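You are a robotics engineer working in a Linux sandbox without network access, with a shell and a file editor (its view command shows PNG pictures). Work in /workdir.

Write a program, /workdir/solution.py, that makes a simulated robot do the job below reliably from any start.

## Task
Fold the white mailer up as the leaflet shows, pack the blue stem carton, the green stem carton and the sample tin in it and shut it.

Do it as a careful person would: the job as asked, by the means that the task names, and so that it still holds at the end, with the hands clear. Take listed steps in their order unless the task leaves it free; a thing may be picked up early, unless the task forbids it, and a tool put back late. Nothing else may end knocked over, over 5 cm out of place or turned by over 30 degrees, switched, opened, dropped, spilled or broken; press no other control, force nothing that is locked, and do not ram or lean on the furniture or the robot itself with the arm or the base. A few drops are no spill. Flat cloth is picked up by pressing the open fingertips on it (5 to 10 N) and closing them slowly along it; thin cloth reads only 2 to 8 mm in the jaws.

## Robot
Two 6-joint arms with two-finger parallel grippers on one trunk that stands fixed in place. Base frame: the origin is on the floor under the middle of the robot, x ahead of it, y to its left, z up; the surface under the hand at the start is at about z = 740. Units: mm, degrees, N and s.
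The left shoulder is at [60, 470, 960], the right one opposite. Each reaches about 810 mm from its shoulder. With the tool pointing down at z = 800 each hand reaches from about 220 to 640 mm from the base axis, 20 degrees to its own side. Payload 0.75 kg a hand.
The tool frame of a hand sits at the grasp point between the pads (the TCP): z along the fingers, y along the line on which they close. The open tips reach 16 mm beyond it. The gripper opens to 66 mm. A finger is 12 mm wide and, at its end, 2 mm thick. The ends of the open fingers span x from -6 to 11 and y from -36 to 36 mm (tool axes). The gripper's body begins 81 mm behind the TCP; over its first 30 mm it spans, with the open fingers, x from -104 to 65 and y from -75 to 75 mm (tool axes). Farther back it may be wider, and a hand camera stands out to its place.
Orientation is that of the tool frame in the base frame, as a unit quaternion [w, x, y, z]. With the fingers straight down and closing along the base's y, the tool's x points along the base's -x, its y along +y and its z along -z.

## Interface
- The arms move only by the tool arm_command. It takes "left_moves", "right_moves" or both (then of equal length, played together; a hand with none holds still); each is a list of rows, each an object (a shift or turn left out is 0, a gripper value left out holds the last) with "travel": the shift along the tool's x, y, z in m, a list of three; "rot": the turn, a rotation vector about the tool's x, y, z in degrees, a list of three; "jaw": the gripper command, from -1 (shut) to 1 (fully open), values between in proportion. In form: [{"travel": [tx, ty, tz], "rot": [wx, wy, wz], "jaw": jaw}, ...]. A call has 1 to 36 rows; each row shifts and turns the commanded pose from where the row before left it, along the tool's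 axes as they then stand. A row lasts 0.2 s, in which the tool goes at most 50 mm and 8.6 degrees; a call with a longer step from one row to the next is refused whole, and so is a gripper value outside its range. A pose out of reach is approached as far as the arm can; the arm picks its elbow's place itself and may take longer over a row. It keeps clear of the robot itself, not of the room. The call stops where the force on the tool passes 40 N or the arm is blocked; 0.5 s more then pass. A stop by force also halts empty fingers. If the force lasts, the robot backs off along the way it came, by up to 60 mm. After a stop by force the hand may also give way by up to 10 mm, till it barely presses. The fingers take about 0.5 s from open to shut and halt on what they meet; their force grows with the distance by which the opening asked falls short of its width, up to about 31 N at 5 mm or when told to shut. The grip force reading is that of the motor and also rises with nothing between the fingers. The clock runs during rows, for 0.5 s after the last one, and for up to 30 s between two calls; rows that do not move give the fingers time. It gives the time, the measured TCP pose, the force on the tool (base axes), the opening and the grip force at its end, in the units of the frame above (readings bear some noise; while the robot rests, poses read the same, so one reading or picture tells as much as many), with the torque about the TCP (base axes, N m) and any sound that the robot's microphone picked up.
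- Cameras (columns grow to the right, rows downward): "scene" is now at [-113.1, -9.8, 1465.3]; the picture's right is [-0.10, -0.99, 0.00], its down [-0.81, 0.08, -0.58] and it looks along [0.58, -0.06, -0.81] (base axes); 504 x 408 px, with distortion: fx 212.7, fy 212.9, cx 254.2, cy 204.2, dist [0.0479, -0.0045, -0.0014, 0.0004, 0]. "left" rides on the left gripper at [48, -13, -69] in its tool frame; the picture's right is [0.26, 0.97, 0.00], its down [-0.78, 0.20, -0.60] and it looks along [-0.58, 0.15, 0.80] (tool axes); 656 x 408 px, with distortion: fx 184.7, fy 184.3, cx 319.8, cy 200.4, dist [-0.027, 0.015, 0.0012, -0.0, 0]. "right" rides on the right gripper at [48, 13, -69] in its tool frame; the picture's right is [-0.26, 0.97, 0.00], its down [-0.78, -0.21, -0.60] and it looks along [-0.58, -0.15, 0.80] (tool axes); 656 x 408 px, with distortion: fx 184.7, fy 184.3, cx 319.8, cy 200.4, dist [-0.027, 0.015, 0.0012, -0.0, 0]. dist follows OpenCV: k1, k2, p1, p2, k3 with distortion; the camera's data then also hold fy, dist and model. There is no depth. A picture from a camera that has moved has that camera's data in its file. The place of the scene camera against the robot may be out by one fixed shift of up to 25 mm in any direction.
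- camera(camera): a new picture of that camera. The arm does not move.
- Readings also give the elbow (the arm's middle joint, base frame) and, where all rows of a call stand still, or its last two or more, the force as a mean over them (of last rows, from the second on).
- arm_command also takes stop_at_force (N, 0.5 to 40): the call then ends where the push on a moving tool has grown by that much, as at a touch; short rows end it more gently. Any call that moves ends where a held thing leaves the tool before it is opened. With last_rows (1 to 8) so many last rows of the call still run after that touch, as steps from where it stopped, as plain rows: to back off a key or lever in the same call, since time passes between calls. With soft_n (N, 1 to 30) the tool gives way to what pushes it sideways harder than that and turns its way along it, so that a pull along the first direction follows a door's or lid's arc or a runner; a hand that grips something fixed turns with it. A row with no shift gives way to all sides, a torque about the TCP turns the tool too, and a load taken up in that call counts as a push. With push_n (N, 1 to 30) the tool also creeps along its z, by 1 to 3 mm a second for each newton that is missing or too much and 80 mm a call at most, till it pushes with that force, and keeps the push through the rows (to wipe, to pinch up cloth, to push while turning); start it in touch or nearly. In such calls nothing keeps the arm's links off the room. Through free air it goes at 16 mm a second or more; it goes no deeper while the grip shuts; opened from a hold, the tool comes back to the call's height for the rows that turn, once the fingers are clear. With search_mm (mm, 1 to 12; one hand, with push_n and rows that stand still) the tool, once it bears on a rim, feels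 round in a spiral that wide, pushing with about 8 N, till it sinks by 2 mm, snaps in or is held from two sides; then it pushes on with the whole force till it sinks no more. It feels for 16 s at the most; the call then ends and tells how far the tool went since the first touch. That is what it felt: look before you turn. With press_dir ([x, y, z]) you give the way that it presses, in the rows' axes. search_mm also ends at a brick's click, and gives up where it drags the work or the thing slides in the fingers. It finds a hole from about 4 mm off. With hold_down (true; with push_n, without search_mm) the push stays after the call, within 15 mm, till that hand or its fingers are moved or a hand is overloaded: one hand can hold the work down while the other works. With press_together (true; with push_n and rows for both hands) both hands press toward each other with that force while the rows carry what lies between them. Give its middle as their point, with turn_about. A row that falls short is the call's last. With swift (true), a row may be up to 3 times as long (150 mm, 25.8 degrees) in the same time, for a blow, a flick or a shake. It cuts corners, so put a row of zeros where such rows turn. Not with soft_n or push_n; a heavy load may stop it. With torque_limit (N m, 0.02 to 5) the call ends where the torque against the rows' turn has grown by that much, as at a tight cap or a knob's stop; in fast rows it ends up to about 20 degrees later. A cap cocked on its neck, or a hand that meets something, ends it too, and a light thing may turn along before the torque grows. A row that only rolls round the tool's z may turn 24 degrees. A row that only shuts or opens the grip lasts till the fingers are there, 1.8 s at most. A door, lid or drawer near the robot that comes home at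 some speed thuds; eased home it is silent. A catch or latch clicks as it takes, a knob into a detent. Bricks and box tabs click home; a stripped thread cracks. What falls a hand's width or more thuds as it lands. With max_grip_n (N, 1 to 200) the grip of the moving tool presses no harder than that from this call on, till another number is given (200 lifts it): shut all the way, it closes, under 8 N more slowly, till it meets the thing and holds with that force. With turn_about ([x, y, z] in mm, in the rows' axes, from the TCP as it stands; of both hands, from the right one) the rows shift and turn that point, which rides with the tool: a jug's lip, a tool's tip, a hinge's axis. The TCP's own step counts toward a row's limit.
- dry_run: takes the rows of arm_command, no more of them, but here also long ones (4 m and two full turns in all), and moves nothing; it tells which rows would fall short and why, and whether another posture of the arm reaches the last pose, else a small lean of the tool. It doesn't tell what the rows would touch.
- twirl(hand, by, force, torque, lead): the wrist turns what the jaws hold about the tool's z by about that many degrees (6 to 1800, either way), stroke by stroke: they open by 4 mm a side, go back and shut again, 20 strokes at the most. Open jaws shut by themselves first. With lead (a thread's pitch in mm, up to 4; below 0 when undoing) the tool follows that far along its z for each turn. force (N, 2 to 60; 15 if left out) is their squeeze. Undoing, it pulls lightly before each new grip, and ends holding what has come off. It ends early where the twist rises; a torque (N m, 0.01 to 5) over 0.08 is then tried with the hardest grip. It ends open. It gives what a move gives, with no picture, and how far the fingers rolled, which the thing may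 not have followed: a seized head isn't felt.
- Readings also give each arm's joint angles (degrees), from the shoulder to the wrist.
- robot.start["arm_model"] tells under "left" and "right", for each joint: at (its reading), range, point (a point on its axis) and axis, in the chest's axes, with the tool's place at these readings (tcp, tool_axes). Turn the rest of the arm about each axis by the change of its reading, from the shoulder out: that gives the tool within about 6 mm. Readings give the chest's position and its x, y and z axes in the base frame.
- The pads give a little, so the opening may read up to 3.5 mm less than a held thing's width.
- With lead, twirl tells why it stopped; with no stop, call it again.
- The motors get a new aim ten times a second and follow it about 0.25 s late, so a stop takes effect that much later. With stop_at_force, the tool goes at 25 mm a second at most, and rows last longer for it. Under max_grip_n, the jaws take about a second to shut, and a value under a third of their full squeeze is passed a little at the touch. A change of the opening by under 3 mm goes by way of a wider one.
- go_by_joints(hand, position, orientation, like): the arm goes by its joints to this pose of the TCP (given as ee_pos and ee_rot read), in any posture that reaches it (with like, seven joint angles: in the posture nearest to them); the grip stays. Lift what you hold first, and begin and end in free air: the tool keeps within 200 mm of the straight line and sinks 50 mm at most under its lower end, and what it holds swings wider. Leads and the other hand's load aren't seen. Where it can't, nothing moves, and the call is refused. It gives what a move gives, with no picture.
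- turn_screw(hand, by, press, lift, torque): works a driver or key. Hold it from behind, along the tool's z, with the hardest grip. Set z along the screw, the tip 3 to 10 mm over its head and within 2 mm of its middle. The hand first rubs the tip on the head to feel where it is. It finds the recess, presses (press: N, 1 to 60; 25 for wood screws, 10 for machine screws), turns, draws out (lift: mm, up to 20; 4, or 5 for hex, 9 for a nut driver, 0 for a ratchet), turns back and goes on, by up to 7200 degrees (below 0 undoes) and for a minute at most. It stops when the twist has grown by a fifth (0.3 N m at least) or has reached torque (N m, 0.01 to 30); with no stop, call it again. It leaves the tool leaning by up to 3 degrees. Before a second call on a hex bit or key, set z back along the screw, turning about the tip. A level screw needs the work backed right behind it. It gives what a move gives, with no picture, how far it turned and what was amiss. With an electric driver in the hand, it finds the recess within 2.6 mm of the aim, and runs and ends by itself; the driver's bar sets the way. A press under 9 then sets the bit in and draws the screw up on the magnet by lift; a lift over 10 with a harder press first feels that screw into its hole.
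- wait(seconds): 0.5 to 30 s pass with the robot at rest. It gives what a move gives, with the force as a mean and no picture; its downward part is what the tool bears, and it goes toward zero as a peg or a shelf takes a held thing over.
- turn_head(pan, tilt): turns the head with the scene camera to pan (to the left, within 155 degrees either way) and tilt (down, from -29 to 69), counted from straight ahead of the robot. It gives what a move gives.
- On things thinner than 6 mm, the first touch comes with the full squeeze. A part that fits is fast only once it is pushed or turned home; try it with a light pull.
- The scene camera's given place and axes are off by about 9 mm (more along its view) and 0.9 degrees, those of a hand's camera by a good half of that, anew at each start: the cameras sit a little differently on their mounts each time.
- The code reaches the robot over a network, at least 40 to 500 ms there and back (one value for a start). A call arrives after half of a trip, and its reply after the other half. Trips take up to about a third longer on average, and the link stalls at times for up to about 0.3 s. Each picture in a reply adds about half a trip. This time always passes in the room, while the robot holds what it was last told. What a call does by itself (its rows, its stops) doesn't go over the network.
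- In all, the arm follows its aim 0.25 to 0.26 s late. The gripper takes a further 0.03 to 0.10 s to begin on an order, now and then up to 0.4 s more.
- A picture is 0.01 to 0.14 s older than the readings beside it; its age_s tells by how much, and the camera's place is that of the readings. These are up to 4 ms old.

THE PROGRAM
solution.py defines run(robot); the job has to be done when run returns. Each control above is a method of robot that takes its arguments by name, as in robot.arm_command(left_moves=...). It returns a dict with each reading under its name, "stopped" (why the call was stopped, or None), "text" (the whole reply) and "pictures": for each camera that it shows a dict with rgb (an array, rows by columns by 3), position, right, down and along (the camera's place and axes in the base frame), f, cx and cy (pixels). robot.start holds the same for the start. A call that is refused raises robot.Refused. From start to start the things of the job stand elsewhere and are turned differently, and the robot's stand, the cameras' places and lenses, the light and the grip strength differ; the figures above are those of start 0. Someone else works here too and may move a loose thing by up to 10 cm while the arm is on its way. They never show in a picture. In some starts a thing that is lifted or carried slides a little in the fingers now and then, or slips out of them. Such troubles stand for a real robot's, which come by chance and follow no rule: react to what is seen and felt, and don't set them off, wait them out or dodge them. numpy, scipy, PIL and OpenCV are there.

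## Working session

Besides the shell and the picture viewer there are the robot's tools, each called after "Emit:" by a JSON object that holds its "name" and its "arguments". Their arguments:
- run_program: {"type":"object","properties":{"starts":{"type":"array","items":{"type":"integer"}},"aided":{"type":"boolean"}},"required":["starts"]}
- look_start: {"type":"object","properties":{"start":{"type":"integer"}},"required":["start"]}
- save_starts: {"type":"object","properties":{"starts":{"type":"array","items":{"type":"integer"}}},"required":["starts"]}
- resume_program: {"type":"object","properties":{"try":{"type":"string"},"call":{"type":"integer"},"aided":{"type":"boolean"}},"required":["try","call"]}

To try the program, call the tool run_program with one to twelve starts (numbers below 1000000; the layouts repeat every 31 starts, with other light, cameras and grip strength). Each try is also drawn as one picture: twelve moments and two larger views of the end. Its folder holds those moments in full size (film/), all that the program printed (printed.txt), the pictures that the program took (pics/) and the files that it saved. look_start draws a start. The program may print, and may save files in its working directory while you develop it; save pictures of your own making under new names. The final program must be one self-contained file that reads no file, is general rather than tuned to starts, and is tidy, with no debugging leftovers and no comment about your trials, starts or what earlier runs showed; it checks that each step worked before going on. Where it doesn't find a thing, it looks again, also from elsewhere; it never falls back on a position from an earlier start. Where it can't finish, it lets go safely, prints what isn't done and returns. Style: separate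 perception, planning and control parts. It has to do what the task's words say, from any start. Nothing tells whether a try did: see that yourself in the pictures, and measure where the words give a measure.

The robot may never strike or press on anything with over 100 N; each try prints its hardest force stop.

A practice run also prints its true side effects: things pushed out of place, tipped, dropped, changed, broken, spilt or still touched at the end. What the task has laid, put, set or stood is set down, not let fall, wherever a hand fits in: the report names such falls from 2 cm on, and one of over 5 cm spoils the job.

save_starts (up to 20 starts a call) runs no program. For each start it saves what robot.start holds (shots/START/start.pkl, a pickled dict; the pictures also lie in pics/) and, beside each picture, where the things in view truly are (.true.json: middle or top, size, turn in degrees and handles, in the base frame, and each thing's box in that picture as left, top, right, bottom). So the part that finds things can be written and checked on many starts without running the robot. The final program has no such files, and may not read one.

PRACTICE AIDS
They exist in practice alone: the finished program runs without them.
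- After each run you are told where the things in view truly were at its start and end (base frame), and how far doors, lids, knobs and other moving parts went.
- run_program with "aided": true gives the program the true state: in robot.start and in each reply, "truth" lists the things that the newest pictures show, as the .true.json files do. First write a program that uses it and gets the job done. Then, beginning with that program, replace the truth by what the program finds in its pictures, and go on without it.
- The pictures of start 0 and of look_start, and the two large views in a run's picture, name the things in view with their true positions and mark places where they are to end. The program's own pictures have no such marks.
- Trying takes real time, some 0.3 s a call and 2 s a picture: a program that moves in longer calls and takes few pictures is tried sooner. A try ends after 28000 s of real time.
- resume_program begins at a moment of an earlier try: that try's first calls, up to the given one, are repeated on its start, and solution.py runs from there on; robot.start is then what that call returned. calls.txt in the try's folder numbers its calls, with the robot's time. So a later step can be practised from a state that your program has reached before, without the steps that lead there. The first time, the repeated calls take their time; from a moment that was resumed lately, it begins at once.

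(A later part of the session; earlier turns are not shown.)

```bash
cd /workdir && cat src/60_workplace.py
```

```text
# ======================================================================
# The job: looking, moving about and holding
# ======================================================================


class Workplace:
    """The robot's hands and cameras, and what it knows of the mailer and the things."""

    def __init__(self, robot):
        self.robot = robot
        self.hands = Hands(robot)
        self.mailer, self.calibrated = None, False
        self.things = things_to_pack()
        self.holds = dict.fromkeys(HANDS)
        self.scene_step = np.zeros(6)

    # ---- looking

    def view(self, camera, spread=(0.5, 0.15)):
        picture = self.robot.camera(camera=camera)["pictures"][camera]
        if camera == "scene":
            view = View(picture, nudged(reported_camera(picture), self.scene_step), spread)
        else:
            view = View(picture, self.hands[camera].model.camera(self.hands[camera].joints), spread)
        for hand, arm in self.hands.arms.items():
            blocks = arm.model.blocks(arm.joints, arm.opening)
            view.hide(blocks[:4] if hand == camera else blocks)
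        return view

    def sight_flat_blank(self):
        for pan, tilt in ((-10, 52), (5, 60), (-25, 45)):
            self.hands.take(self.robot.turn_head(pan=pan, tilt=tilt))
            scene = self.view("scene", (9, 0.9))
            fit = find_flat_blank(scene)
            if fit.agreement > 0.7:
                return scene, fit.mailer
        raise StepFailed("the flat mailer is not to be seen")

    def survey(self, hand, calibration):
        """Look at the blank from all round with one hand's camera; tell how often it was seen well."""
        arm, views, seen = self.hands[hand], [], 0
        for target in survey_poses(arm.model, calibration.mailer):
            if arm.model.posture(target) is None:
                continue
            self.approach(hand, target, FULL_OPENING)
            views.append(self.view(hand, (10, 6 if seen < 3 else 2)))
            fit = locate_camera(views[-1], calibration.mailer)
            if fit.agreement > 0.85 and fit.found.sum() > 100:
                calibration.add_sighting(hand, arm.joints, fit)
                calibration.solve()
                seen += 1
        calibration.add_mount(hand, *locate_fingers(views, arm.model.camera_mount, arm.opening))
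        self.park(hand)
        return seen

    def calibrate(self):
        """Learn the errors of the arms and the cameras from the flat blank."""
        for hand in HANDS:
            self.hands.restart_at(hand, parking_pose(hand))
        for _ in range(3):
            scene, blank = self.sight_flat_blank()
            self.mailer = blank
            calibration = Calibration({hand: self.hands[hand].model for hand in HANDS}, blank)
            seen = [self.survey(hand, calibration) for hand in ("right", "left")]
            if min(seen) >= 6 and distance(self.sight_flat_blank()[1].frame, blank.frame) < 4 and calibration.solve().max() < 2:
                self.mailer, self.calibrated = calibration.mailer, True
                self.scene_step = difference(locate_camera(scene, self.mailer).cameras[0], scene.reported)
                return
        raise StepFailed("the cameras do not agree on where the mailer lies")

    def look(self, *cameras, expect=None):
        """Bring the mailer's model up to date; `expect` gives the least, likely and greatest angle of changed creases."""
        expect = expect or {}
        guess = self.mailer.changed({name: likely for name, (_, likely, _) in expect.items()})
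        ranges = {name: (least, greatest) for name, (least, _, greatest) in expect.items()}
        views = {camera: self.view(camera) for camera in cameras}
        fit = refit_mailer(list(views.values()), guess, ranges)
        if fit.agreement < 0.6:
            views = [views.get(camera) or self.view(camera) for camera in ("scene", *HANDS)]
            fits = [refit_mailer(views, start, ranges) for start in (guess, search_mailer(views[0], guess, ranges))]
            fit = max(fits, key=lambda each: each.agreement)
        if fit.agreement < 0.45:
            raise StepFailed("the mailer does not look as it should")
        self.mailer = fit.mailer.changed({name: guess[name] for name in CREASES if not fit.confirms(name)})
        return fit

    def inspect(self, hand, expect):
        """See what a hand has done, from a second place too if the first crease named does not show."""
        self.hands.grip(hand, FULL_OPENING)
        if not self.look(hand, "scene", expect=expect).confirms(next(iter(expect))):
            self.approach(hand, viewpoint(self.mailer, hand), FULL_OPENING)
            self.look(*HANDS, "scene", expect=expect)

    def blocks(self, but=None):
        return [thing.block() for thing in self.things if thing is not but and thing.place is not None]

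    def spot(self, hand, thing, around, floor):
        """Look for a thing near a point with a hand's camera."""
        place = find_thing(self.view(hand), thing, around - 150, around + 150, floor, 1.0)
        thing.place = thing.place if place is None else place
        return place is not None

    def search(self, thing):
        """Look for a thing all over the table: with the scene camera, then with the hands' cameras."""
        self.park()
        thing.place = find_thing(self.view("scene"), thing, *TABLE_CORNERS, TABLE_Z, 2.0)
        for x, y in ((self.mailer["x"], self.mailer["y"]), (340, -350), (520, -330), (520, -150), (340, 150), (520, 150)):
            if thing.place is None:
                point = np.array((x, y, TABLE_Z))
                hand = self.nearest_hand(point)
                place = pose(point + 110 * UP, turn(UP * bearing(point - self.hands[hand].model.shoulder)))
                self.approach(hand, grasp_pose(self.hands[hand].model, place), FULL_OPENING)
                self.spot(hand, thing, point, TABLE_Z)
                self.park()
        if thing.place is None:
            raise StepFailed(f"the {thing.name} is not to be seen")

    # ---- moving about

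    def nearest_hand(self, point):
        return min(HANDS, key=lambda hand: np.linalg.norm(point - self.hands[hand].model.shoulder))

    def withdraw(self, hand, height):
        here = self.hands[hand].goal_pose
        self.hands.move(hand, shifted(here, 10 * UP), pace=SLOW)
        self.hands.move(hand, shifted(here, max(11, TABLE_Z + height - here[2, 3]) * UP), pace=25)

    def back_off(self, hand, length):
        self.hands.move(hand, backed(self.hands[hand].goal_pose, length))

    def approach(self, hand, target, opening):
        """Go to a pose in free air, round whatever stands in the way."""
        self.let_go(hand)
        arm, frame = self.hands[hand], self.mailer.frame
        here, aside = arm.goal_pose, SIDE[hand] * frame[:3, 0]
        beside = frame @ pose((SIDE[hand] * 240, -30, 170), leaning(hand, 10, 0, 250))
        shifts = [60 * UP, 80 * aside + 40 * UP, 140 * UP, 170 * aside + 60 * UP]
        detours = [[shifted(here, shift), shifted(target, shift)] for shift in shifts] + [[beside]]
        detours += [[shifted(here, shift), beside] + last for shift in shifts for last in ([], [shifted(target, 70 * UP)])]
        surroundings = Surroundings(arm, self.hands[OTHER[hand]], self.mailer, self.blocks())
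        self.hands.swing(hand, surroundings.route(target, opening, detours), opening)

    def line_up(self, hand, plan, height, opening):
        """Go above a pose that `plan` lays out on the mailer, and make sure that the mailer is still there."""
        for _ in range(3):
            target = plan()
            self.approach(hand, shifted(target, height * UP), opening)
            self.look(*[hand] + ["scene"] * (opening < FULL_OPENING))
            if distance(plan(), target) < 8:
                return plan()
        raise StepFailed("the mailer does not stay in its place")

    def park(self, *hands):
        for hand in hands or sorted(HANDS, key=lambda hand: self.holds[hand] is not None):
            if distance(self.hands[hand].goal_pose, parking_pose(hand)) > 20:
                self.approach(hand, parking_pose(hand), FULL_OPENING)

    # ---- holding the mailer

    def is_holding(self, hand, hold):
        arm = self.hands[hand]
        return self.holds[hand] == hold and distance(arm.pose, arm.goal_pose) < 8 and abs((arm.pose - arm.goal_pose)[2, 3]) < 4.5

    def let_go(self, hand):
        hold, self.holds[hand] = self.holds[hand], None
        if hold == "front wall":
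            self.hands.lean_on(hand, np.zeros(3))
            self.hands.close_gently(hand, 24)
            right, back, _ = self.mailer.frame[:3, :3].T
            self.hands.move(hand, nudged(self.hands[hand].goal_pose, np.r_[4 * back + 35 * UP, 16 * right]))
        if hold is not None:
            self.withdraw(hand, 115)

    def hold_down(self, hand, spot, lean, opening=40, height=110, force=18):
        """Press the card on the table with both fingertips."""
        if not self.is_holding(hand, spot):
            target = self.line_up(hand, lambda: pressing(self.mailer, hand, spot, leaning(hand, *lean), opening), height, opening)
            self.holds[hand] = spot
            self.hands.move(hand, shifted(target, 8 * UP), pace=25)
            self.hands.move(hand, target, pace=3, push=-force * UP)

    def hold_by_side(self, hand, hold=ON_SIDE_WALL):
        """Press the mailer on the table by the top of a finished side wall."""
        for _ in range(3):
            if self.is_holding(hand, hold):
                return
            target = self.line_up(hand, lambda: pressing_side(self.mailer, hand, hold), 40, hold[2])
            self.holds[hand] = hold
            self.hands.move(hand, shifted(target, 7 * UP))
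            self.hands.settle(hand)
            self.hands.move(hand, target, pace=2)
            self.hands.lean_on(hand, -3 * SIDE[hand] * self.mailer.frame[:3, 0] - 25 * UP)
        if not self.is_holding(hand, hold):
            raise StepFailed(f"the {hand} hand slips off the side wall")

    def hold_by_front(self, hand):
        """Clamp the front wall and press the floor behind it on the table."""
        if not self.is_holding(hand, "front wall"):
            self.line_up(hand, lambda: astride_front(self.mailer, hand, WALL), 25, 34)
            above, halfway, target = (astride_front(self.mailer, hand, height) for height in (WALL + 8, 38, 0))
            self.holds[hand] = "front wall"
            self.hands.move(hand, above)
            self.hands.settle(hand, 2, 1)
            self.hands.move(hand, halfway, shifted(target, 6 * UP), pace=8, opening=[30, 20])
            self.hands.settle(hand)
            self.hands.close_gently(hand, 5)
            self.hands.move(hand, target, pace=2)
            self.hands.lean_on(hand, -22 * UP)
            self.hands.grip(hand, 0)
        if not self.is_holding(hand, "front wall"):
            raise StepFailed(f"the {hand} hand did not get down astride the front wall")

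    def brace(self, hand):
        """Let the holding hand lean against a push from the other side."""
        arm = self.hands[hand]
        self.hands.move(hand, arm.goal_pose, push=arm.push * UP - 3 * SIDE[hand] * self.mailer.frame[:3, 0])

    # ---- working the card

    def push_round(self, stroke, first, last, pace=4.0):
        angles = angles_between(first, last)
        self.hands.move(stroke.hand, *map(stroke.pose, angles), pace=pace, push=list(map(stroke.force, angles)))

    def ease_off(self, stroke, first, last):
        self.hands.move(stroke.hand, *map(stroke.pose, angles_between(first, last)), pace=6)

    def crease(self, stroke, lead, farthest, slack):
        """Fold a panel far enough and long enough for it to keep part of the fold."""
        first = self.mailer[stroke.name]
        start = stroke.pose(first + stroke.face * lead)
        self.approach(stroke.hand, backed(start, 65), 0)
        self.hands.move(stroke.hand, start)
        self.push_round(stroke, first, farthest)
        self.hands.rest(SETTING_TIME)
        self.ease_off(stroke, farthest, slack)
        self.back_off(stroke.hand, 80)

    def lift_edge(self, hand, name, angle, press):
        """Carry the free edge of a flat panel upward on the pad of a finger that presses against it."""
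        start = self.line_up(hand, lambda: at_edge(self.mailer, name, self.mailer[name], -3, FULL_OPENING), 80, FULL_OPENING)
        opening = FULL_OPENING - 2 * (press + 3)
        self.hands.move(hand, shifted(start, 8 * UP), pace=20)
        self.hands.settle(hand, 2.5, 2)
        self.hands.move(hand, start, pace=2.5, push=-2 * UP)
        self.hands.close_gently(hand, opening)
        self.hands.move(hand, *edge_path(self.mailer, name, angle, press, opening), pace=2, push=UP)
        self.hands.grip(hand, FULL_OPENING)

    # ---- handling the things

    def grasp_for(self, hand, thing):
        return best_grasp(self.hands[hand].model, thing, obstacle_points(self.mailer, self.blocks(thing)))

    def pick_up(self, thing):
        """Take hold of a thing; give the hand that holds it."""
        for _ in range(ATTEMPTS):
            if thing.place is None:
                self.search(thing)
            expected = thing.place
            hand = self.nearest_hand(expected[:3, 3])
            self.approach(hand, shifted(self.grasp_for(hand, thing), 90 * UP), FULL_OPENING)
            if not self.spot(hand, thing, expected[:3, 3], expected[2, 3]):
                thing.place = None
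            elif distance(thing.place, expected) < 25:
                grasp = self.grasp_for(hand, thing)
                self.hands.move(hand, shifted(grasp, (thing.height + 8) * UP), opening=thing.width + 22)
                self.hands.settle(hand, 2)
                self.hands.move(hand, grasp, pace=SLOW)
                if distance(self.hands[hand].pose, grasp) < 7:
                    self.hands.settle(hand, 1.5, 1)
                    self.hands.grip(hand, 0, max_grip_n=15)
                    if self.has_hold_of(hand, thing):
                        thing.place = pose(thing.place[:3, 3], turn(UP * bearing(-grasp[:3, 0])))
                        return hand
                self.release(hand, thing.width + 22)
        raise StepFailed(f"the {thing.name} could not be picked up")

    def has_hold_of(self, hand, thing):
        return abs(self.hands[hand].opening - thing.width) < 5

    def release(self, hand, opening):
        self.hands.grip(hand, opening, max_grip_n=200)
        self.withdraw(hand, 100)

    def carry(self, hand, thing, plan, opening):
        """Carry the held thing to the place that `plan` gives and set it down; after a mishap, take it back."""
        start, planned, thing.place = thing.place, plan(), None
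        grip = inverse(start) @ self.hands[hand].goal_pose
        place = handier_way_round(self.hands[hand].model, start, planned, grip)
        way_back = [shifted(start @ grip, 10 * UP)]
        try:
            for waypoint in carrying_path(self.mailer, hand, start, place):
                self.hands.move(hand, waypoint @ grip)
                way_back.insert(0, waypoint @ grip)
                if not self.has_hold_of(hand, thing):
                    self.release(hand, FULL_OPENING)
                    return
            self.look("scene")
            if distance(plan(), planned) > 25:
                raise StepFailed("the mailer has moved")
            if distance(plan(), planned) > 4:
                above, place = (plan() @ inverse(planned) @ each for each in (way_back[0], place))
                self.hands.move(hand, above)
        except StepFailed:
            self.hands.move(hand, *way_back)
            self.set_down(hand, thing, start, grip, thing.width + 20)
            raise
        self.set_down(hand, thing, place, grip, opening)

    def set_down(self, hand, thing, place, grip, opening):
        """Lower the held thing till it bears, let go and see where it lies."""
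        self.hands.settle(hand, 1.5, 2)
        self.hands.move(hand, shifted(place @ grip, 7 * UP), pace=10)
        self.hands.move(hand, shifted(place @ grip, -2 * UP), pace=2.5, push=-UP)
        self.release(hand, opening)
        self.hands.grip(hand, FULL_OPENING)
        self.spot(hand, thing, place[:3, 3], place[2, 3])
```

```bash
cd /workdir && cat src/40_control.py src/50_plan.py
```

```text
# ======================================================================
# Control: soft arms that follow paths of the true fingertips
# ======================================================================

JOINT_STIFFNESS = np.array([4.0, 4.6, 4.0, 0.8, 1.5, 0.5])  # N m per degree
FINEST_STEP = np.array([0.06, 0.1, 0.15, 0.3, 0.25, 0.5])  # degrees
TRIM_RANGE = np.array([10.0, 20.0, 5.0, 2.0, 2.0, 2.0])  # degrees of travel over which a trim fades
FINEST_JAW_STEP = 3.2
ROWS_PER_CALL = 36
FAST, STEADY, SLOW = 36.0, 12.0, 5.0  # mm per row


def reported_tool(reply, hand):
    w, x, y, z = reply[f"{hand}_ee_rot"]
    return pose(reply[f"{hand}_ee_pos"], Rotation.from_quat((x, y, z, w)).as_matrix())


def jaw_command(opening):
    return float(np.clip(2 * opening / FULL_OPENING - 1, -1, 1))


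class Arm:
    """One arm's readings and commands; it aims ahead of the sag and friction of its joints."""

    def __init__(self, hand, start):
        self.name = hand
        shoulder = np.add(start["chest position"], start["arm_model"][hand]["point"][1])
        mount = inverse(reported_tool(start, hand) @ TOOL_TO_TIP) @ reported_camera(start["pictures"][hand])
        self.model = ArmModel(shoulder, mount)
        self.mirror = np.sign(start["arm_model"][hand]["axis"][0][2])
        # How far each joint rests beyond its aim after it went down (first row) or up.
        self.lag_table = np.array([(0.18, 0.0, 0.55, 0.4, 0.45, 0.3), (-0.18, 0.5, -0.3, -0.2, -0.15, -0.3)])
        self.lag_samples = []
        self.read(start)
        self.restart()

    def read(self, reply):
        waist, shoulder, _, elbow, roll, pitch, twist = reply[f"{self.name}_joint angles"]
        joints = np.array([waist * self.mirror, shoulder, elbow - 90, roll * self.mirror, pitch, twist * self.mirror])
        hand, jacobian = self.model.jacobian(joints, 0 * self.model.errors)
        miss = difference(reported_tool(reply, self.name) @ TOOL_TO_TIP, hand)
        self.joints = joints + np.linalg.solve(jacobian.T @ jacobian + 4 * np.eye(6), jacobian.T @ miss)
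        self.opening, self.force = reply[f"{self.name}_grip_width"], np.array(reply[f"{self.name}_contact_force"])

    def restart(self):
        self.aim, self.goal = self.joints.copy(), self.joints.copy()
        self.way, self.push, self.trim = np.zeros(6), np.zeros(3), np.zeros((2, 6))

    @property
    def pose(self):
        return self.model.hand(self.joints)

    @property
    def goal_pose(self):
        return self.model.hand(self.goal)

    @property
    def is_slack(self):
        """Whether the hand has ceased to bear on what it should press."""
        return np.linalg.norm(self.push) > 10 and -self.force @ self.push < 0.4 * self.push @ self.push

    def lifting_lag(self, joints):
        return np.array([0, 0.25 * self.model.weight_torques(joints)[1], 0, 0, 0, 0])

    def learn_lag(self):
        """Refine the lag table after a move through free air."""
        lag = self.joints - self.aim - self.lifting_lag(self.joints) * (self.way < 0)
        self.lag_samples = self.lag_samples or [self.lag_table.copy()] * 2
        self.lag_samples.append(np.where([self.way < -0.99, self.way > 0.99], lag, np.nan))
        middle = np.nanmedian(self.lag_samples, 0)
        self.lag_table = np.nanmean(np.clip(self.lag_samples, middle - 0.5, middle + 0.5), 0)

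    def correction(self):
        """The command row that takes out what the last move through free air has missed."""
        wanted = self.goal
        jacobian = self.model.jacobian(wanted)[1] * np.repeat((1.0, 0.5), 3)[:, None]
        miss = np.linalg.solve(jacobian.T @ jacobian + 2 * np.eye(6), jacobian.T @ jacobian @ (self.joints - wanted))
        self.trim += np.where([self.way < -0.99, self.way > 0.99], miss, 0)
        self.goal = np.where(np.abs(miss) > FINEST_STEP, wanted + miss, wanted)
        return self.row_to(self.aim_for(wanted, self.push))

    def aim_for(self, joints, push):
        """The aim that brings the arm to these joints while it pushes with a force."""
        self.way = np.clip(self.way + (joints - self.goal) / 0.08, -1, 1)
        self.trim *= np.exp(-np.abs(joints - self.goal) / TRIM_RANGE)
        down, up = self.lag_table + self.trim + (self.lifting_lag(joints), np.zeros(6))
        lag = (up + down) / 2 + self.way * (up - down) / 2
        torques = self.model.jacobian(joints)[1][:3].T @ push / RAD / 1000
        self.goal, self.push = joints, push
        return np.clip(joints - lag + torques / JOINT_STIFFNESS, *JOINT_RANGE.T)

    def rows_needed(self, aim):
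        step = difference(self.model.tool_as_read(aim), self.model.tool_as_read(self.aim))
        return int(max(np.linalg.norm(step[:3]) / 46, np.linalg.norm(step[3:]) / 8)) + 1

    def row_to(self, aim):
        """A command row, with the aim that it ends at."""
        step = inverse(self.model.tool_as_read(self.aim)) @ self.model.tool_as_read(aim)
        self.aim = aim
        return {"travel": (step[:3, 3] / 1000).tolist(), "rot": turn_vector(step[:3, :3]).tolist()}, aim

    def still_row(self, **orders):
        return orders, self.aim


class Hands:
    """Moves one hand or both along straight lines between poses."""

    def __init__(self, robot):
        self.robot = robot
        self.arms = {hand: Arm(hand, robot.start) for hand in HANDS}
        self.clicks = 0

    def __getitem__(self, hand):
        return self.arms[hand]

    def take(self, reply):
        for arm in self.arms.values():
            arm.read(reply)
        self.clicks += "".join(re.findall(r"heard: .*", reply["text"])).count("click")
        return reply

    def send(self, rows, **options):
        """Play rows for one hand or both.

        Card that slides out of the jaws stops the rows, and so may a jolt at a
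        hand that only holds the work down; neither is a reason to give up.
        """
        done, count, jolts = 0, len(next(iter(rows.values()))), 0
        while done < count:
            moves = {f"{hand}_moves": [row for row, _ in part[done:done + ROWS_PER_CALL]] for hand, part in rows.items()}
            reply = self.take(self.robot.arm_command(**moves, **options))
            stopped = reply["stopped"]
            if stopped and "held thing" not in stopped:
                jolts += 1
                holders = [arm for hand, arm in self.arms.items() if hand not in rows and f"{hand} hand" in stopped and arm.push.any()]
                if not holders or jolts > 2:
                    self.stand_still()
                    raise StepFailed("a hand met more force than it may")
                holders[0].aim = holders[0].aim_for(holders[0].goal, 0.8 * holders[0].push)
            row = re.search(r"row (\d+)", stopped or "")
            done = min(count, done + (int(row[1]) if row else ROWS_PER_CALL))
            self.aim_at({hand: arm.aim for hand, arm in self.arms.items() if hand not in rows and (stopped or arm.is_slack)})
            if stopped or "out of reach" in reply["text"]:
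                self.aim_at({hand: part[done - 1][1] for hand, part in rows.items()})

    def stand_still(self):
        for arm in self.arms.values():
            arm.restart()
            arm.aim = arm.aim_for(arm.joints, np.zeros(3))
        self.aim_at({hand: arm.aim for hand, arm in self.arms.items()})

    def aim_at(self, aims):
        """Absolute commands, which make the commanded poses known again; tell whether they were all taken."""
        for _ in range(3):
            replies = [self.go_by_joints(self[hand], aim) for hand, aim in aims.items()]
            if not any(reply and reply["stopped"] for reply in replies):
                return all(replies)
        return False

    def go_by_joints(self, arm, aim):
        tool = arm.model.tool_as_read(aim)
        x, y, z, w = Rotation.from_matrix(tool[:3, :3]).as_quat().tolist()
        waist, shoulder, elbow, roll, pitch, twist = (aim * (arm.mirror, 1, 1, arm.mirror, 1, arm.mirror)).tolist()
        try:
            return self.take(self.robot.go_by_joints(hand=arm.name, position=tool[:3, 3].tolist(), orientation=[w, x, y, z],
                                                     like=[waist, shoulder, 0, elbow + 90, roll, pitch, twist]))
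        except self.robot.Refused:
            return None

    def play(self, joint_paths, pushes=None, opening=None, **options):
        """Lead the hands through their lists of joints, with one opening or with one for each step."""
        rows = {hand: [] for hand in joint_paths}
        steps = list(zip(*joint_paths.values()))
        openings, ordered = np.broadcast_to(np.array(opening, float), len(steps)), np.inf
        for index, together in enumerate(steps):
            push = np.zeros(3) if pushes is None else pushes[index]
            aims = {hand: self[hand].aim_for(joints, push) for hand, joints in zip(rows, together)}
            count = max(self[hand].rows_needed(aim) for hand, aim in aims.items())
            for hand, aim in aims.items():
                rows[hand] += map(self[hand].row_to, np.linspace(self[hand].aim, aim, count + 1)[1:])
            if abs(openings[index] - ordered) > FINEST_JAW_STEP:
                ordered = openings[index]
                for hand in rows:
                    rows[hand][-count][0]["jaw"] = jaw_command(ordered)
        self.send(rows, **options)

    def follow(self, paths, pace=STEADY, push=(0, 0, 0), opening=None, **options):
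        """Lead the hands through their lists of poses; push and opening are given once or for each pose."""
        joint_paths = {hand: [self[hand].goal] for hand in paths}
        waypoints = list(zip(*paths.values()))
        first = self[next(iter(paths))]
        pushes, arrivals = [first.push], [0]
        for targets, force in zip(waypoints, np.broadcast_to(push, (len(waypoints), 3))):
            starts = [self[hand].model.hand(joint_paths[hand][-1]) for hand in paths]
            steps = [difference(target, start) for target, start in zip(targets, starts)]
            count = int(max(max(np.linalg.norm(step[:3]) / pace, np.linalg.norm(step[3:]) / 4.5) for step in steps)) + 1
            pushes += [pushes[-1] + (force - pushes[-1]) * min(1, index / min(count, 3)) for index in range(1, count + 1)]
            arrivals.append(arrivals[-1] + count)
            for hand, start, step in zip(paths, starts, steps):
                for index in range(1, count + 1):
                    model = self[hand].model
                    joints = model.within_range(model.solve(nudged(start, step * index / count), joint_paths[hand][-1]))
                    if joints is None:
                        raise StepFailed(f"the {hand} hand cannot reach that far")
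                    joint_paths[hand].append(joints)
        if np.ndim(opening):
            opening = np.interp(np.arange(1, len(pushes)), arrivals, np.r_[first.opening, opening])
        self.play({hand: path[1:] for hand, path in joint_paths.items()}, pushes[1:], opening, **options)

    def move(self, hand, *poses, **options):
        self.follow({hand: poses}, **options)

    def swing(self, hand, route, opening=None):
        """Go through free air by way of the given postures."""
        arm = self[hand]
        in_step = self.aim_at({hand: arm.aim})  # small errors of the rows add up
        self.play({hand: arm.model.joint_path(route, 28.0, 5.5)[1:] + [route[-1]] * 2}, opening=opening)
        if in_step:
            arm.learn_lag()
        else:
            self.aim_at({hand: arm.aim})

    def settle(self, hand, tolerance=1.0, tries=3):
        """Correct a hand in free air until its fingertips are where they were sent."""
        arm = self[hand]
        for _ in range(tries):
            if np.linalg.norm(difference(arm.pose, arm.goal_pose)[:3]) > tolerance:
                self.send({hand: [arm.correction(), arm.still_row()]})

    def lean_on(self, hand, force):
        """Press with a steady force where the hand stands.  At rest the joints' friction fades."""
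        arm = self[hand]
        arm.way, arm.trim = 0 * arm.way, 0 * arm.trim
        self.play({hand: [arm.goal] * 5}, np.linspace(arm.push, force, 4)[[1, 2, 3, 3, 3]])

    def restart_at(self, hand, target):
        arm = self[hand]
        joints = arm.model.posture(target)
        way = np.sign(joints - arm.joints)
        self.aim_at({hand: joints})
        arm.restart()
        arm.aim, arm.way = joints, way

    def rest(self, seconds=0.5):
        self.take(self.robot.wait(seconds=seconds))

    def grip(self, hand, opening, **options):
        self.send({hand: [self[hand].still_row(jaw=jaw_command(opening)), self[hand].still_row()]}, **options)

    def close_gently(self, hand, opening):
        openings = np.linspace(self[hand].opening, opening, max(2, int(abs(self[hand].opening - opening) / 3.5) + 1))
        self.send({hand: [self[hand].still_row(jaw=jaw_command(value), travel=[0, 0, 1e-6]) for value in openings[1:]]})
# ======================================================================
# Planning
# ======================================================================


def attitude(along, camera_side):
    """The hand's rotation with the fingers along one direction and its camera toward another."""
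    z = unit(along)
    y = unit(np.cross(z, camera_side))
    return np.c_[np.cross(y, z), y, z]


def parking_pose(hand):
    return pose((330, -SIDE[hand] * 400, TABLE_Z + 240), attitude(-UP, -X_AXIS))


def gap_to_stand(points):
    return np.maximum(points[:, 0] - STAND_X, points[:, 2] - STAND_Z).min()


def survey_poses(model, mailer, count=9):
    """Poses from which a hand's camera sees the flat blank, chosen to reveal the arm's errors."""
    middle = apply(mailer.frame, (0, 40, 0))
    outward = unit((middle - model.shoulder) * (1, 1, 0))
    sideways = np.cross(UP, outward)
    random = np.random.default_rng(0)
    options = []
    for _ in range(3000):
        lean, sway, twist, ahead, aside, height = random.uniform((-.4, -.8, -170, -130, -130, 70),
                                                                 (1.1, .8, 170, 100, 130, 160))
        rotation = attitude(lean * outward + sway * sideways - UP, -outward) @ turn(UP * twist)
        target = pose(middle + ahead * outward + aside * sideways + height * UP, rotation)
        camera = target @ model.camera_mount
        sight = camera[:3, :3] @ unit((0, -0.25, 1))
        if sight[2] > -0.7 or sight @ unit(middle - camera[:3, 3]) < 0.93:
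            continue
        joints = model.posture(target)
        if (joints is not None and model.margin(joints) > 8 and joints[4] > 20 and joints[2] > -58
                and gap_to_stand(apply(target, hand_shape(FULL_OPENING)[0])) > 55):
            effects = [difference(model.camera(joints, errors), camera)
                       for errors in model.errors + np.diag(ArmModel.ERROR_SPREAD) * 0.1]
            options.append((target, joints, np.array(effects) * 10 / np.repeat((0.5, 0.15), 3)))
        if len(options) == 80:
            break
    information, chosen = np.eye(len(ArmModel.ERROR_SPREAD)), []
    for _ in range(min(count, len(options))):
        gains = [np.linalg.slogdet(information + effects @ effects.T)[1] for _, _, effects in options]
        chosen.append(options.pop(int(np.argmax(gains))))
        information = information + chosen[-1][2] @ chosen[-1][2].T
    return [target for target, joints, _ in sorted(chosen, key=lambda option: option[1][5])]


def for_hand(hand, frame):
    """A pose in the mailer's frame that was laid out for the right hand, for either hand."""
    return frame if hand == "right" else np.diag((-1.0, 1, 1, 1)) @ frame @ np.diag((1.0, -1, 1, 1))


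def stance(hand, along, camera_side):
    """A hand's rotation in the mailer's frame, given as for the right hand."""
    return for_hand(hand, pose(rotation=attitude(along, camera_side)))[:3, :3]


@functools.cache
def finger_points(opening):
    """Points along the edges of both fingers, in the hand's frame."""
    return np.concatenate([filled(block, 20) for block in finger_blocks(opening)])


def touching(mailer, name, spot, rotation, face=-1, opening=0.0):
    """The hand's pose with the shut fingers, or one open one, against a panel's outer (-1) or inner face."""
    panel_frame = mailer.panel_frames()[name]
    rotation, normal = mailer.frame[:3, :3] @ rotation, panel_frame[:3, 2] * face
    hand = fingertip_at(apply(panel_frame, (*spot, 0)), rotation, opening, normal)
    points = finger_points(opening)
    points = apply(inverse(panel_frame) @ hand, points[points[:, 1] * (rotation[:, 1] @ normal) * opening >= 0])
    depth = (-face * points[PANELS[name].outside_by(points) < 0, 2]).max()
    return shifted(hand, normal * (depth + HALF_THICK))


def folding_force(mailer, crease, name, spot):
    """The force at a spot of a panel that bends a crease on."""
    frames, hinge = mailer.panel_frames(), PANELS[crease]
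    way = np.cross(frames[crease][:3, :3] @ hinge.axis, apply(frames[name], (*spot, 0)) - apply(frames[crease], hinge.pivot))
    return way / (way @ way) * CREASE_STRENGTH * np.ptp(hinge.outline @ hinge.axis[:2])


def angles_between(first, last, step=5.0):
    return np.linspace(first, last, int(abs(last - first) / step) + 2)


def fingertip_at(point, rotation, opening, toward):
    """The hand's pose that puts the inner edge of the fingertip lying toward a direction at a point."""
    return pose(point - rotation[:, 1] * np.sign(rotation[:, 1] @ toward) * opening / 2, rotation)


def leaning(hand, tilt, toward=0.0, camera=180.0):
    """A hand's rotation in the mailer's frame; headings are given as for the right hand."""
    rotation = turn(np.cross(UP, heading(toward)) * tilt) @ attitude(-UP, heading(camera))
    return for_hand(hand, pose(rotation=rotation))[:3, :3]


def pressing(mailer, hand, spot, rotation, opening):
    """The hand's pose with its fingertips on the flat card; the spot is given as for the right hand."""
    lowest = (finger_points(opening) @ rotation[2]).min()
    return mailer.frame @ pose((SIDE[hand] * spot[0], spot[1], HALF_THICK - lowest), rotation)


@functools.cache
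def panel_points(name):
    panel = PANELS[name]
    low, high = panel.outline.min(0) + 3, panel.outline.max(0)
    grid = cuboid(np.arange(low[0], high[0], 8), np.arange(low[1], high[1], 8), [0])
    return np.r_[grid[panel.outside_by(grid) < 0], outline_samples(panel.outline, 5)[0]]


@functools.cache
def hand_shape(opening):
    """Corners of a hand's blocks, their bounding planes, and where each block's planes begin."""
    blocks = finger_blocks(opening) + HAND_BODY
    planes = [np.unique(ConvexHull(block).equations.round(5), axis=0) for block in blocks]
    return (np.concatenate([filled(block, 3) for block in blocks]), np.concatenate(planes),
            np.cumsum([0] + [len(part) for part in planes[:-1]]))


def hand_gap(hand, opening, points):
    """How far a hand keeps from the nearest of some points."""
    _, planes, starts = hand_shape(round(opening))
    return np.maximum.reduceat(planes[:, :3] @ apply(inverse(hand), points).T + planes[:, 3:], starts).min()


def obstacle_points(mailer, blocks):
    card = [apply(frame, panel_points(name)) for name, frame in mailer.panel_frames().items()]
    return np.concatenate(card + [filled(block, 8) for block in blocks])


class Surroundings:
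    """What one hand has to keep clear of on its way: the mailer, the things, the other arm, table and stand."""

    def __init__(self, arm, other, mailer, things):
        self.arm = arm
        other_arm = [filled(block, 4) for block in other.model.blocks(other.joints, other.opening)]
        self.points = np.concatenate([obstacle_points(mailer, things)] + other_arm)

    def clearance(self, joints, opening):
        hand, pivots, _ = self.arm.model.chain(joints)
        corners = apply(hand, hand_shape(round(opening))[0])
        forearm, offsets = pivots[4] - pivots[2], self.points - pivots[2]
        offsets -= np.outer(np.clip(offsets @ forearm / (forearm @ forearm), 0, 1), forearm)
        return min(hand_gap(hand, opening, self.points), corners[:, 2].min() - TABLE_Z, gap_to_stand(corners) - 15,
                   np.linalg.norm(offsets, axis=1).min() - 40)

    def shortfall(self, route, opening):
        """By how much a route through the given postures comes too close; next to its ends it may come closer."""
        path = self.arm.model.joint_path(route, 12.0, 3.0)
        gaps = np.array([self.clearance(joints, opening) for joints in path])
        steps = np.arange(len(path))
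        return (np.minimum(np.minimum(gaps[0] + steps, gaps[-1] + steps[::-1]) - 3, 25) - gaps).max()

    def route(self, target, opening, detours):
        """Postures that lead to a pose: straight, or by the first detour that keeps clear."""
        model, best = self.arm.model, None
        for detour in [[]] + detours:
            route = [self.arm.goal] + [model.posture(place) for place in detour + [target]]
            if all(joints is not None for joints in route):
                shortfall = self.shortfall(route, opening)
                if best is None or shortfall < best[0]:
                    best = shortfall, route
                if shortfall <= 2:
                    break
        if best is None:
            raise StepFailed(f"the {self.arm.name} hand cannot reach that far")
        return best[1]
```

```bash
cd /workdir && cat dev/dv.py && cat dev/where.py
```

```text
"""dev harness: loads src/*.py as module `sol`, logs calls, keeps checkpoints"""
import traceback,sys,glob,types,pickle,os,time,numpy as np
np.set_printoptions(suppress=True,linewidth=200,precision=2)
sol=types.ModuleType('sol');sys.modules['sol']=sol
for f in sorted(glob.glob('/workdir/src/*.py')): exec(compile(open(f).read(),f,'exec'),sol.__dict__)
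globals().update({k:v for k,v in sol.__dict__.items() if not k.startswith('__')})
def load(p):
    out=[];f=open(p,'rb')
    while True:
        try: out.append(pickle.load(f))
        except EOFError: return out
class Log:
    def __init__(s,robot,n=0):
        s.r=robot; s.start=robot.start; s.Refused=robot.Refused; s.f=open('log.pkl','wb'); pickle.dump(('start',{},robot.start),s.f); s.last=robot.start; s.n=n; s.truth={}; s.w=None; s.fresh=set(); s.seen=set()
    def note(s,name,**k):
        pickle.dump(('note',dict(name=name,n=s.n,**k),None),s.f); s.f.flush()
    def __getattr__(s,n):
        def f(**k):
            r=getattr(s.r,n)(**k); s.n+=1; pickle.dump((n,dict(k,n=s.n),r),s.f); s.f.flush()
            if 'left_ee_pos' in r: s.last=r
            if r.get('stopped'): P('STOP',s.n,r['stopped'][:95])
            for l in r['text'].split('\n'):
                if n!='camera' and not l.startswith(('time','left_','right_','chest','head ','stop','left joints','right joints')): P('  >>',s.n,l)
            if r.get('truth'):
                s.fresh={t['name'] for t in r['truth']}; s.seen|=s.fresh; s.truth.update({t['name']:t for t in r['truth']})
            return r
        return f
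_out=None
def P(*a):
    global _out
    if _out is None: _out=open('out.txt','w')
    def f(x):
        if isinstance(x,dict): return '{'+', '.join(f'{short(k)} {v:.1f}' if isinstance(v,(float,int)) else f'{k} {v}' for k,v in x.items() if not isinstance(v,(float,int)) or abs(v)>.25)+'}'
        if isinstance(x,float): return f'{x:.2f}'
        return x
    print(*map(f,a),file=_out,flush=True)
def short(k): return k.replace('left ','L').replace('right ','R').replace('front ear','fe').replace('back ear','be')
TN={'front':'front wall','back':'back wall','lid':'lid','tuck':'tuck flap'}
for s_ in HANDS: TN.update({f'{s_} front ear':f'{s_} front ear',f'{s_} back ear':f'{s_} back ear',f'{s_} wing':f'{s_} lid wing',f'{s_} outer':f'{s_} outer wall',f'{s_} top':f'{s_} wall top',f'{s_} inner':f'{s_} inner wall'})
def true_state(T,only=None):
    m={}
    if 'white mailer' in T:
        t=T['white mailer'];m.update(x=t['centre'][0],y=t['centre'][1],yaw=t['yaw'],dz=t['centre'][2]-741.5 if t['centre'][2]>742 else 0,tilt=t['tilt'])
    for k,n in TN.items():
        n='white mailer '+n
        if n in T and (only is None or n in only): m[k]=T[n]['now']
    return m
def tell(w,label=''):
    r=w.robot;P(r.n,label,'t',r.last['time'],true_state(r.truth,r.fresh))
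    r.note('state',label=label,truth=true_state(r.truth),mailer=dict(w.mailer or {}),arms={h:(a.model,a.joints,a.opening) for h,a in w.hands.arms.items()})
def tips(w,*hs):
    B=inverse(w.mailer.frame)
    for h in hs or HANDS: P('    ',h,'tip',(B@w.hands[h].pose)[:3,3].round(1),'goal',(B@w.hands[h].goal_pose)[:3,3].round(1),'F',(B[:3,:3]@w.robot.last[h+'_contact_force']).round(),'w',w.hands[h].opening)
def save(job,label=''):
    w=job.work; r=w.robot;w.robot=w.hands.robot=None; t=job.troubles; job.troubles=None
    pickle.dump((job,r.n,r.truth,label),open(f'ck_{r.n}.pkl','wb'));w.robot=w.hands.robot=r; job.troubles=t
def begin(robot,ck=None):
    sol.print=P
    if not ck: return sol.Job(Log(robot)),None
    job,n,T,label=pickle.load(open(glob.glob(f'/workdir/runs/{ck[0]}*/ck_{ck[1]}.pkl')[0],'rb')); w=job.work; w.robot=w.hands.robot=Log(robot,n);w.robot.truth=T
    job.troubles=StepFailed,robot.Refused
    if 'left_ee_pos' in robot.start:
        for a in w.hands.arms.values(): a.read(robot.start)
    return job,label
def go(robot,ck=None,until=None,attempts=None):
    job,label=begin(robot,ck); steps=list(job.steps()); r=job.work.robot; t0=time.time()
    if attempts: sol.ATTEMPTS=attempts
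    while label and steps[0][0]!=label: steps.pop(0)
    try:
        for what,done,action,*args in steps:
            if until and until in what: save(job,what); P('#',r.n,'UNTIL',what); return job
            def check():
                ok=done()
                if not ok: save(job,what); P('#',r.n,what,f't{r.last.get("time",0):.0f} real{time.time()-t0:.0f}')
                return ok
            job.do(what,check,action,*args)
        job.free_hands(); P('#',r.n,'ALL DONE',f't{r.last.get("time",0):.0f} real{time.time()-t0:.0f}')
    except Exception as e:
        P('#',r.n,'EXC',repr(e),[f'{os.path.basename(t.filename)}:{t.lineno}' for t in traceback.extract_tb(e.__traceback__)])
    return job
_recover=sol.Job.recover
def recover(self):
    P('  at',[f'{t.name}:{t.lineno}' for t in traceback.extract_tb(sys.exc_info()[2]) if 'src' in t.filename]); _recover(self)
sol.Job.recover=recover
_view=sol.Workplace.view
def view(self,camera,*a,**k):
    v=_view(self,camera,*a,**k);r=self.robot
    r.note('view',cam=camera,camera=v.camera,spread=v.spread,truth=true_state(r.truth),fresh=true_state(r.truth,r.fresh),mailer=dict(self.mailer or {}),arms={h:(a.model,a.joints,a.opening) for h,a in self.hands.arms.items()});return v
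sol.Workplace.view=view

_take=sol.Hands.take
def take(self,reply):
    r=_take(self,reply)
    if hasattr(self.robot,'note'): self.robot.note('servo',truth=true_state(self.robot.truth),d={h:(a.goal.copy(),a.aim.copy(),a.way.copy(),a.joints.copy(),a.push.copy(),a.opening) for h,a in self.arms.items()})
    return r
sol.Hands.take=take

# ---- clearance helpers
from scipy.spatial import ConvexHull
def planes(b): return np.unique(ConvexHull(b).equations.round(5),axis=0)
def sdf(b,p): e=planes(b); return (p@e[:,:3].T+e[:,3]).max(1)
def dense(b,n=7):
    s=np.linspace(0,1,n)[:,None,None,None]; return (s*b[:,None]+(1-s)*b[None]).reshape(-1,3)
PP={}
for i_,(n_,p_) in enumerate(PANELS.items()):
    lo,hi=p_.outline.min(0),p_.outline.max(0); g=cuboid(np.arange(lo[0],hi[0],3),np.arange(lo[1],hi[1],3),[0])
    PP[n_]=np.r_[g[p_.outside_by(g)<0],EDGES.points[EDGES.panel==i_]]
BN=['f-','f+','r-','r+','rail','wrist','mount','cam','fore','upper']
PLATFORM=cuboid((-300,200),(-700,700),(600,833))
def clear(w,state,mailer=None,lim=8):
    """state {hand:(pose,opening)}"""
    out=[];bl={}
    for h in HANDS:
        a=w.hands[h]
        if h in state:
            j=a.model.posture(state[h][0])
            if j is None: out.append(f'{h} UNREACHABLE'); continue
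            if a.model.margin(j)<8 or abs(j[4])<12: out.append(f'{h} joints {j.round()}')
            bl[h]=a.model.blocks(j,state[h][1])
        else: bl[h]=a.model.blocks(a.joints,a.opening)
    for h in bl:
        if h not in state: continue
        for n,b in zip(BN[:9],bl[h]):
            if n[0]!='f' or n=='fore':
                if b[:,2].min()-TABLE_Z<lim: out.append(f'{h[0]}.{n}-table {b[:,2].min()-TABLE_Z:.0f}')
            d=sdf(PLATFORM,dense(b)).min()
            if d<lim+8: out.append(f'{h[0]}.{n}-platform {d:.0f}')
            for pn,f in (mailer or w.mailer).panel_frames().items():
                d=sdf(b,apply(f,PP[pn])).min()-1.5
                if d<(lim if n[:2] not in('f-','f+') else 2): out.append(f'{h[0]}.{n}-{short(pn)} {d:.0f}')
    if len(bl)==2:
        d=min((min(sdf(a,dense(b)).min(),sdf(b,dense(a)).min()),m,n) for m,a in zip(BN[:9],bl['left']) for n,b in zip(BN[:9],bl['right']))
        if d[0]<25: out.append(f'l.{d[1]}-r.{d[2]} {d[0]:.0f}')
    return '; '.join(out)
def truth(w,*names):
    t=true_state(w.robot.truth,w.robot.fresh); return {short(k):t.get(k,'?') for k in names}
def mir(h,T): return T if h=='right' else np.diag((-1,1,1,1.))@T@np.diag((1,-1,1,1.))
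def fin(p,R,op,toward): return pose(np.array(p,float)-R[:,1]*np.sign(R[:,1]@toward)*op/2-R[:,0]*np.clip(R[:,0]@toward*30,-1,1)*4.9,R)
def ftip(w,h,toward):
    T=inverse(w.mailer.frame)@w.hands[h].pose; return (T[:3,3]+T[:3,1]*np.sign(T[:3,1]@toward)*w.hands[h].opening/2+T[:3,0]*np.clip(T[:3,0]@toward*10,-1,1)*4.9).round(1)
def sync(w):
    t=true_state(w.robot.truth); w.mailer=w.mailer.changed({k:v for k,v in t.items() if k in CREASES})
_route=sol.Surroundings.route
def route(self,target,opening,detours):
    r=_route(self,target,opening,detours); s=self.shortfall(r,opening)
    if s>4: P('  !! route short',self.arm.name,round(s),len(r))
    return r
sol.Surroundings.route=route
_spot=sol.Workplace.spot
def spot(self,hand,thing,*a):
    ok=_spot(self,hand,thing,*a); t=self.robot.truth.get(thing.name); p=thing.place
    P(self.robot.n,'spot',thing.name[0],f'{p[0,3]:.0f},{p[1,3]:.0f},{wrapped(bearing(p[:3,0]),180):.0f}' if ok else 'NONE',*([f'true {t["centre"][0]:.0f},{t["centre"][1]:.0f},{wrapped(t["yaw"],180):.0f} z{t["centre"][2]:.0f}'+(f' TILT {t["tilt"]}' if t['tilt'] else '')] if t else []))
    return ok
sol.Workplace.spot=spot
_look=sol.Workplace.look
def look(self,*cams,**k):
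    r=self.robot; before=dict(self.mailer); r.seen=set(); f=_look(self,*cams,**k); t=true_state(r.truth,r.seen); M=self.mailer
    r.note('look',before=before,kw=k,after=dict(M)); ex=k.get('expect') or {}
    P(r.n,f'look {f.agreement:.2f} @{M["x"]:.0f},{M["y"]:.0f},{M["yaw"]:.1f}',*([f'err {M["x"]-t["x"]:.0f},{M["y"]-t["y"]:.0f},{M["yaw"]-t["yaw"]:.0f}'+(f' TILT {t["tilt"]}' if t['tilt'] else '')] if 'x' in t else []),
      *[f'{short(n)} {M[n]:.0f}'+('' if f.confirms(n) else '?')+(f'(TRUE {t[n]:.0f})' if abs(t.get(n,M[n])-M[n])>3 else '') for n in CREASES if n in ex or abs(t.get(n,M[n])-M[n])>3 or abs(M[n]-before[n])>3])
    return f
sol.Workplace.look=look
_play=sol.Hands.play
def play(self,joint_paths,*a,**k):
    msg=set()
    for h,p in joint_paths.items():
        p=np.array([self[h].goal]+list(p))
        if abs(np.diff(p,axis=0)).max()>14: msg.add(f'{h} joint step {abs(np.diff(p,axis=0)).max(0).round()} pitch {abs(p[:,4]).min():.0f}')
        if p[:,2].min()<-56: msg.add(f'{h} far {p[:,2].min():.0f}')
    if msg: P('  !!',self.robot.n+1,*msg)
    return _play(self,joint_paths,*a,**k)
sol.Hands.play=play

_sh=sol.Job.slide_home
def slide_home_(self,l):
    if self.laid_straight: P('  RECENTRE',self.work.robot.n,{k:self.mailer[k] for k in HOME})
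    _sh(self,l)
sol.Job.slide_home=slide_home_
"""where.py RUN hand a b names...: tip in the true mailer frame per call"""
from dv import *
run,h,a,b=sys.argv[1:5]; L=load(glob.glob(f'/workdir/runs/{run}*/log.pkl')[0]); off=np.array([-.6,3.5,.6]) if 'OFF' not in os.environ else np.array(eval(os.environ['OFF']))
m=[k['arms'][h][0] for n,k,r in L if n=='note' and k['name']=='view'][-1]; last=None
for n,k,r in L:
    if n not in('note','start'): last=(n,k,r)
    elif n=='note' and k['name']=='servo' and int(a)<=k['n']<=int(b) and last:
        t=k['truth']; B=inverse(Mailer({'x':t['x']+off[0],'y':t['y']+off[1],'yaw':t['yaw']+off[2]}).frame); g,aim,_,j,push,op=k['d'][h]
        print(k['n'],''.join(x[0] for x in last[1] if x.endswith('moves')) or last[0][:4],'tip',(B@m.hand(j))[:3,3].round(1),'goal',(B@m.hand(g))[:3,3].round(),'F',(B[:3,:3]@last[2][h+'_contact_force']).round(),op,'@',t['x'],t['y'],t['yaw'],t['tilt'],*[t.get(x) for x in sys.argv[5:]])
```

```bash
cd /workdir/dev && grep -n "" ../runs/079_start59/out.txt | sed -n '/bend the lid/,$p' | cut -c1-170 | head -50; python3 where.py 079_start59 left 468 482 back lid
```

```text
58:# 423 bend the lid back t958 real1344
59:434 look 0.57 @384,-23,-88.6 err -1,2,-1 lid -46? Router 94?(TRUE 90) Rtop 81?(TRUE 90) Rinner 98?(TRUE 90)
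60:439 look 0.76 @383,-20,-87.6 err -2,5,0 back 87(TRUE 84) lid -51 Router 94?(TRUE 90) Rtop 81?(TRUE 90) Rinner 98?(TRUE 90)
61:# 439 pack the blue stem carton t1000 real1406
62:446 spot b 342,155,3 true 345,149,2 z749
63:452 look 0.94 @386,-23,-86.7 err 1,2,1 back 87(TRUE 84) lid -48(TRUE -44) Router 94?(TRUE 90) Rtop 81?(TRUE 89) Rinner 98?(TRUE 90)
64:457 look 0.85 @384,-19,-87.9 err -1,6,0 lid -48(TRUE -44) Router 94?(TRUE 90) Rtop 81?(TRUE 89) Rinner 98?(TRUE 90)
65:466 spot b 386,-23,-87 true 388,-28,-87 z752
66:468 look 0.72 @383,-19,-87.0 err -1,6,1 back 87(TRUE 84) Router 94?(TRUE 90) Rtop 81?(TRUE 89) Rinner 98(TRUE 90)
67:# 468 push the blue stem carton to the back t1049 real1462
68:481 look 0.69 @393,-19,-85.2 err -1,7,1 Router 94(TRUE 90) Rtop 81?(TRUE 89) Rinner 98(TRUE 90)
69:482 spot b 417,-22,88 true 420,-30,88 z752
70:# 482 push the blue stem carton to the back t1066 real1487
71:  RECENTRE 482 {x 392.6, y -19.1, yaw -85.2}
72:490 look 0.76 @392,-19,-85.1 err -2,7,1 Router 96(TRUE 90) Rtop 81(TRUE 89) Rinner 99(TRUE 90)
73:499 look 0.76 @383,-13,-90.6 err -1,7,1 Router 96?(TRUE 90) Rtop 81?(TRUE 89) Rinner 99?(TRUE 90)
74:512 look 0.65 @387,-15,-90.9 err -1,6,1 Router 96?(TRUE 90) Rtop 81?(TRUE 89) Rinner 98(TRUE 90)
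75:513 spot b 412,-21,83 true 413,-27,82 z752
76:# 513 push the blue stem carton to the back t1120 real1541
77:STOP 523 stopped in row 2 (left hand): the force on the tool passed its limit at 40 N (the readings are 
78:Trouble while trying to push the blue stem carton to the back: a hand met more force than it may
79:  at ['do:63', 'push_to_back:365', 'grip:249', 'send:139']
80:STOP 527 stopped in row 5 (left hand): the force on the tool passed its limit at 40 N (the readings are 
81:536 look 0.92 @387,-15,-91.1 err -1,6,1 Router 96?(TRUE 90) Rtop 81?(TRUE 89) Rinner 98?(TRUE 90)
82:543 look 0.75 @386,-15,-91.0 err -2,6,1 lid -46(TRUE -43) Router 96(TRUE 90) Rtop 81?(TRUE 89) Rinner 98?(TRUE 90)
83:# 543 push the blue stem carton to the back t1172 real1594
84:# 543 EXC StepFailed('3 attempts were not enough') ['dv.py:76', '70_job.py:69']
469 go_b tip [  4.7   6.2 103.7] goal [ 2.  4. 98.] F [21. 14. -2.] 66.1 @ 384.0 -25.0 -88.0 0 84.0 -44.0
470 l tip [  4.6 -23.3  90.3] goal [  5. -23.  90.] F [21. 12. -2.] 0.0 @ 384.0 -25.0 -88.0 0 84.0 -44.0
471 l tip [  5.9 -25.   30.4] goal [  5. -23.  30.] F [6. 2. 4.] 0.0 @ 384.0 -25.0 -88.0 0 84.0 -44.0
472 l tip [  4.9 -23.7  28. ] goal [  5. -23.  30.] F [5. 2. 4.] 0.0 @ 384.0 -25.0 -88.0 0 84.0 -44.0
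473 l tip [  2.5 -22.5  28.5] goal [  5. -23.  30.] F [ 2.  1. -6.] 0.0 @ 384.0 -25.0 -88.0 0 84.0 -44.0
474 l tip [  7.1 -19.1  33.5] goal [  5. -23.  30.] F [-5. -1. -6.] 0.0 @ 384.0 -25.0 -88.0 0 84.0 -44.0
475 l tip [ 5.1  4.3 10.9] goal [ 4.  6. 10.] F [-20. -12.   4.] 0.0 @ 393.0 -26.0 -86.0 0 84.0 -43.4
476 l tip [ 5.2  3.6 10.6] goal [ 4.  5. 10.] F [-20. -12.   4.] 0.0 @ 394.0 -26.0 -86.0 0 84.0 -43.4
477 l tip [  3.2  -8.5 103.2] goal [  3. -10. 100.] F [ 0.  1. -6.] 0.0 @ 394.0 -26.0 -86.0 0 84.0 -43.3
478 l tip [  2.8  -9.1 105.5] goal [  3. -10. 100.] F [ 4.  3. -4.] 66.1 @ 394.0 -26.0 -86.0 0 84.0 -43.3
```

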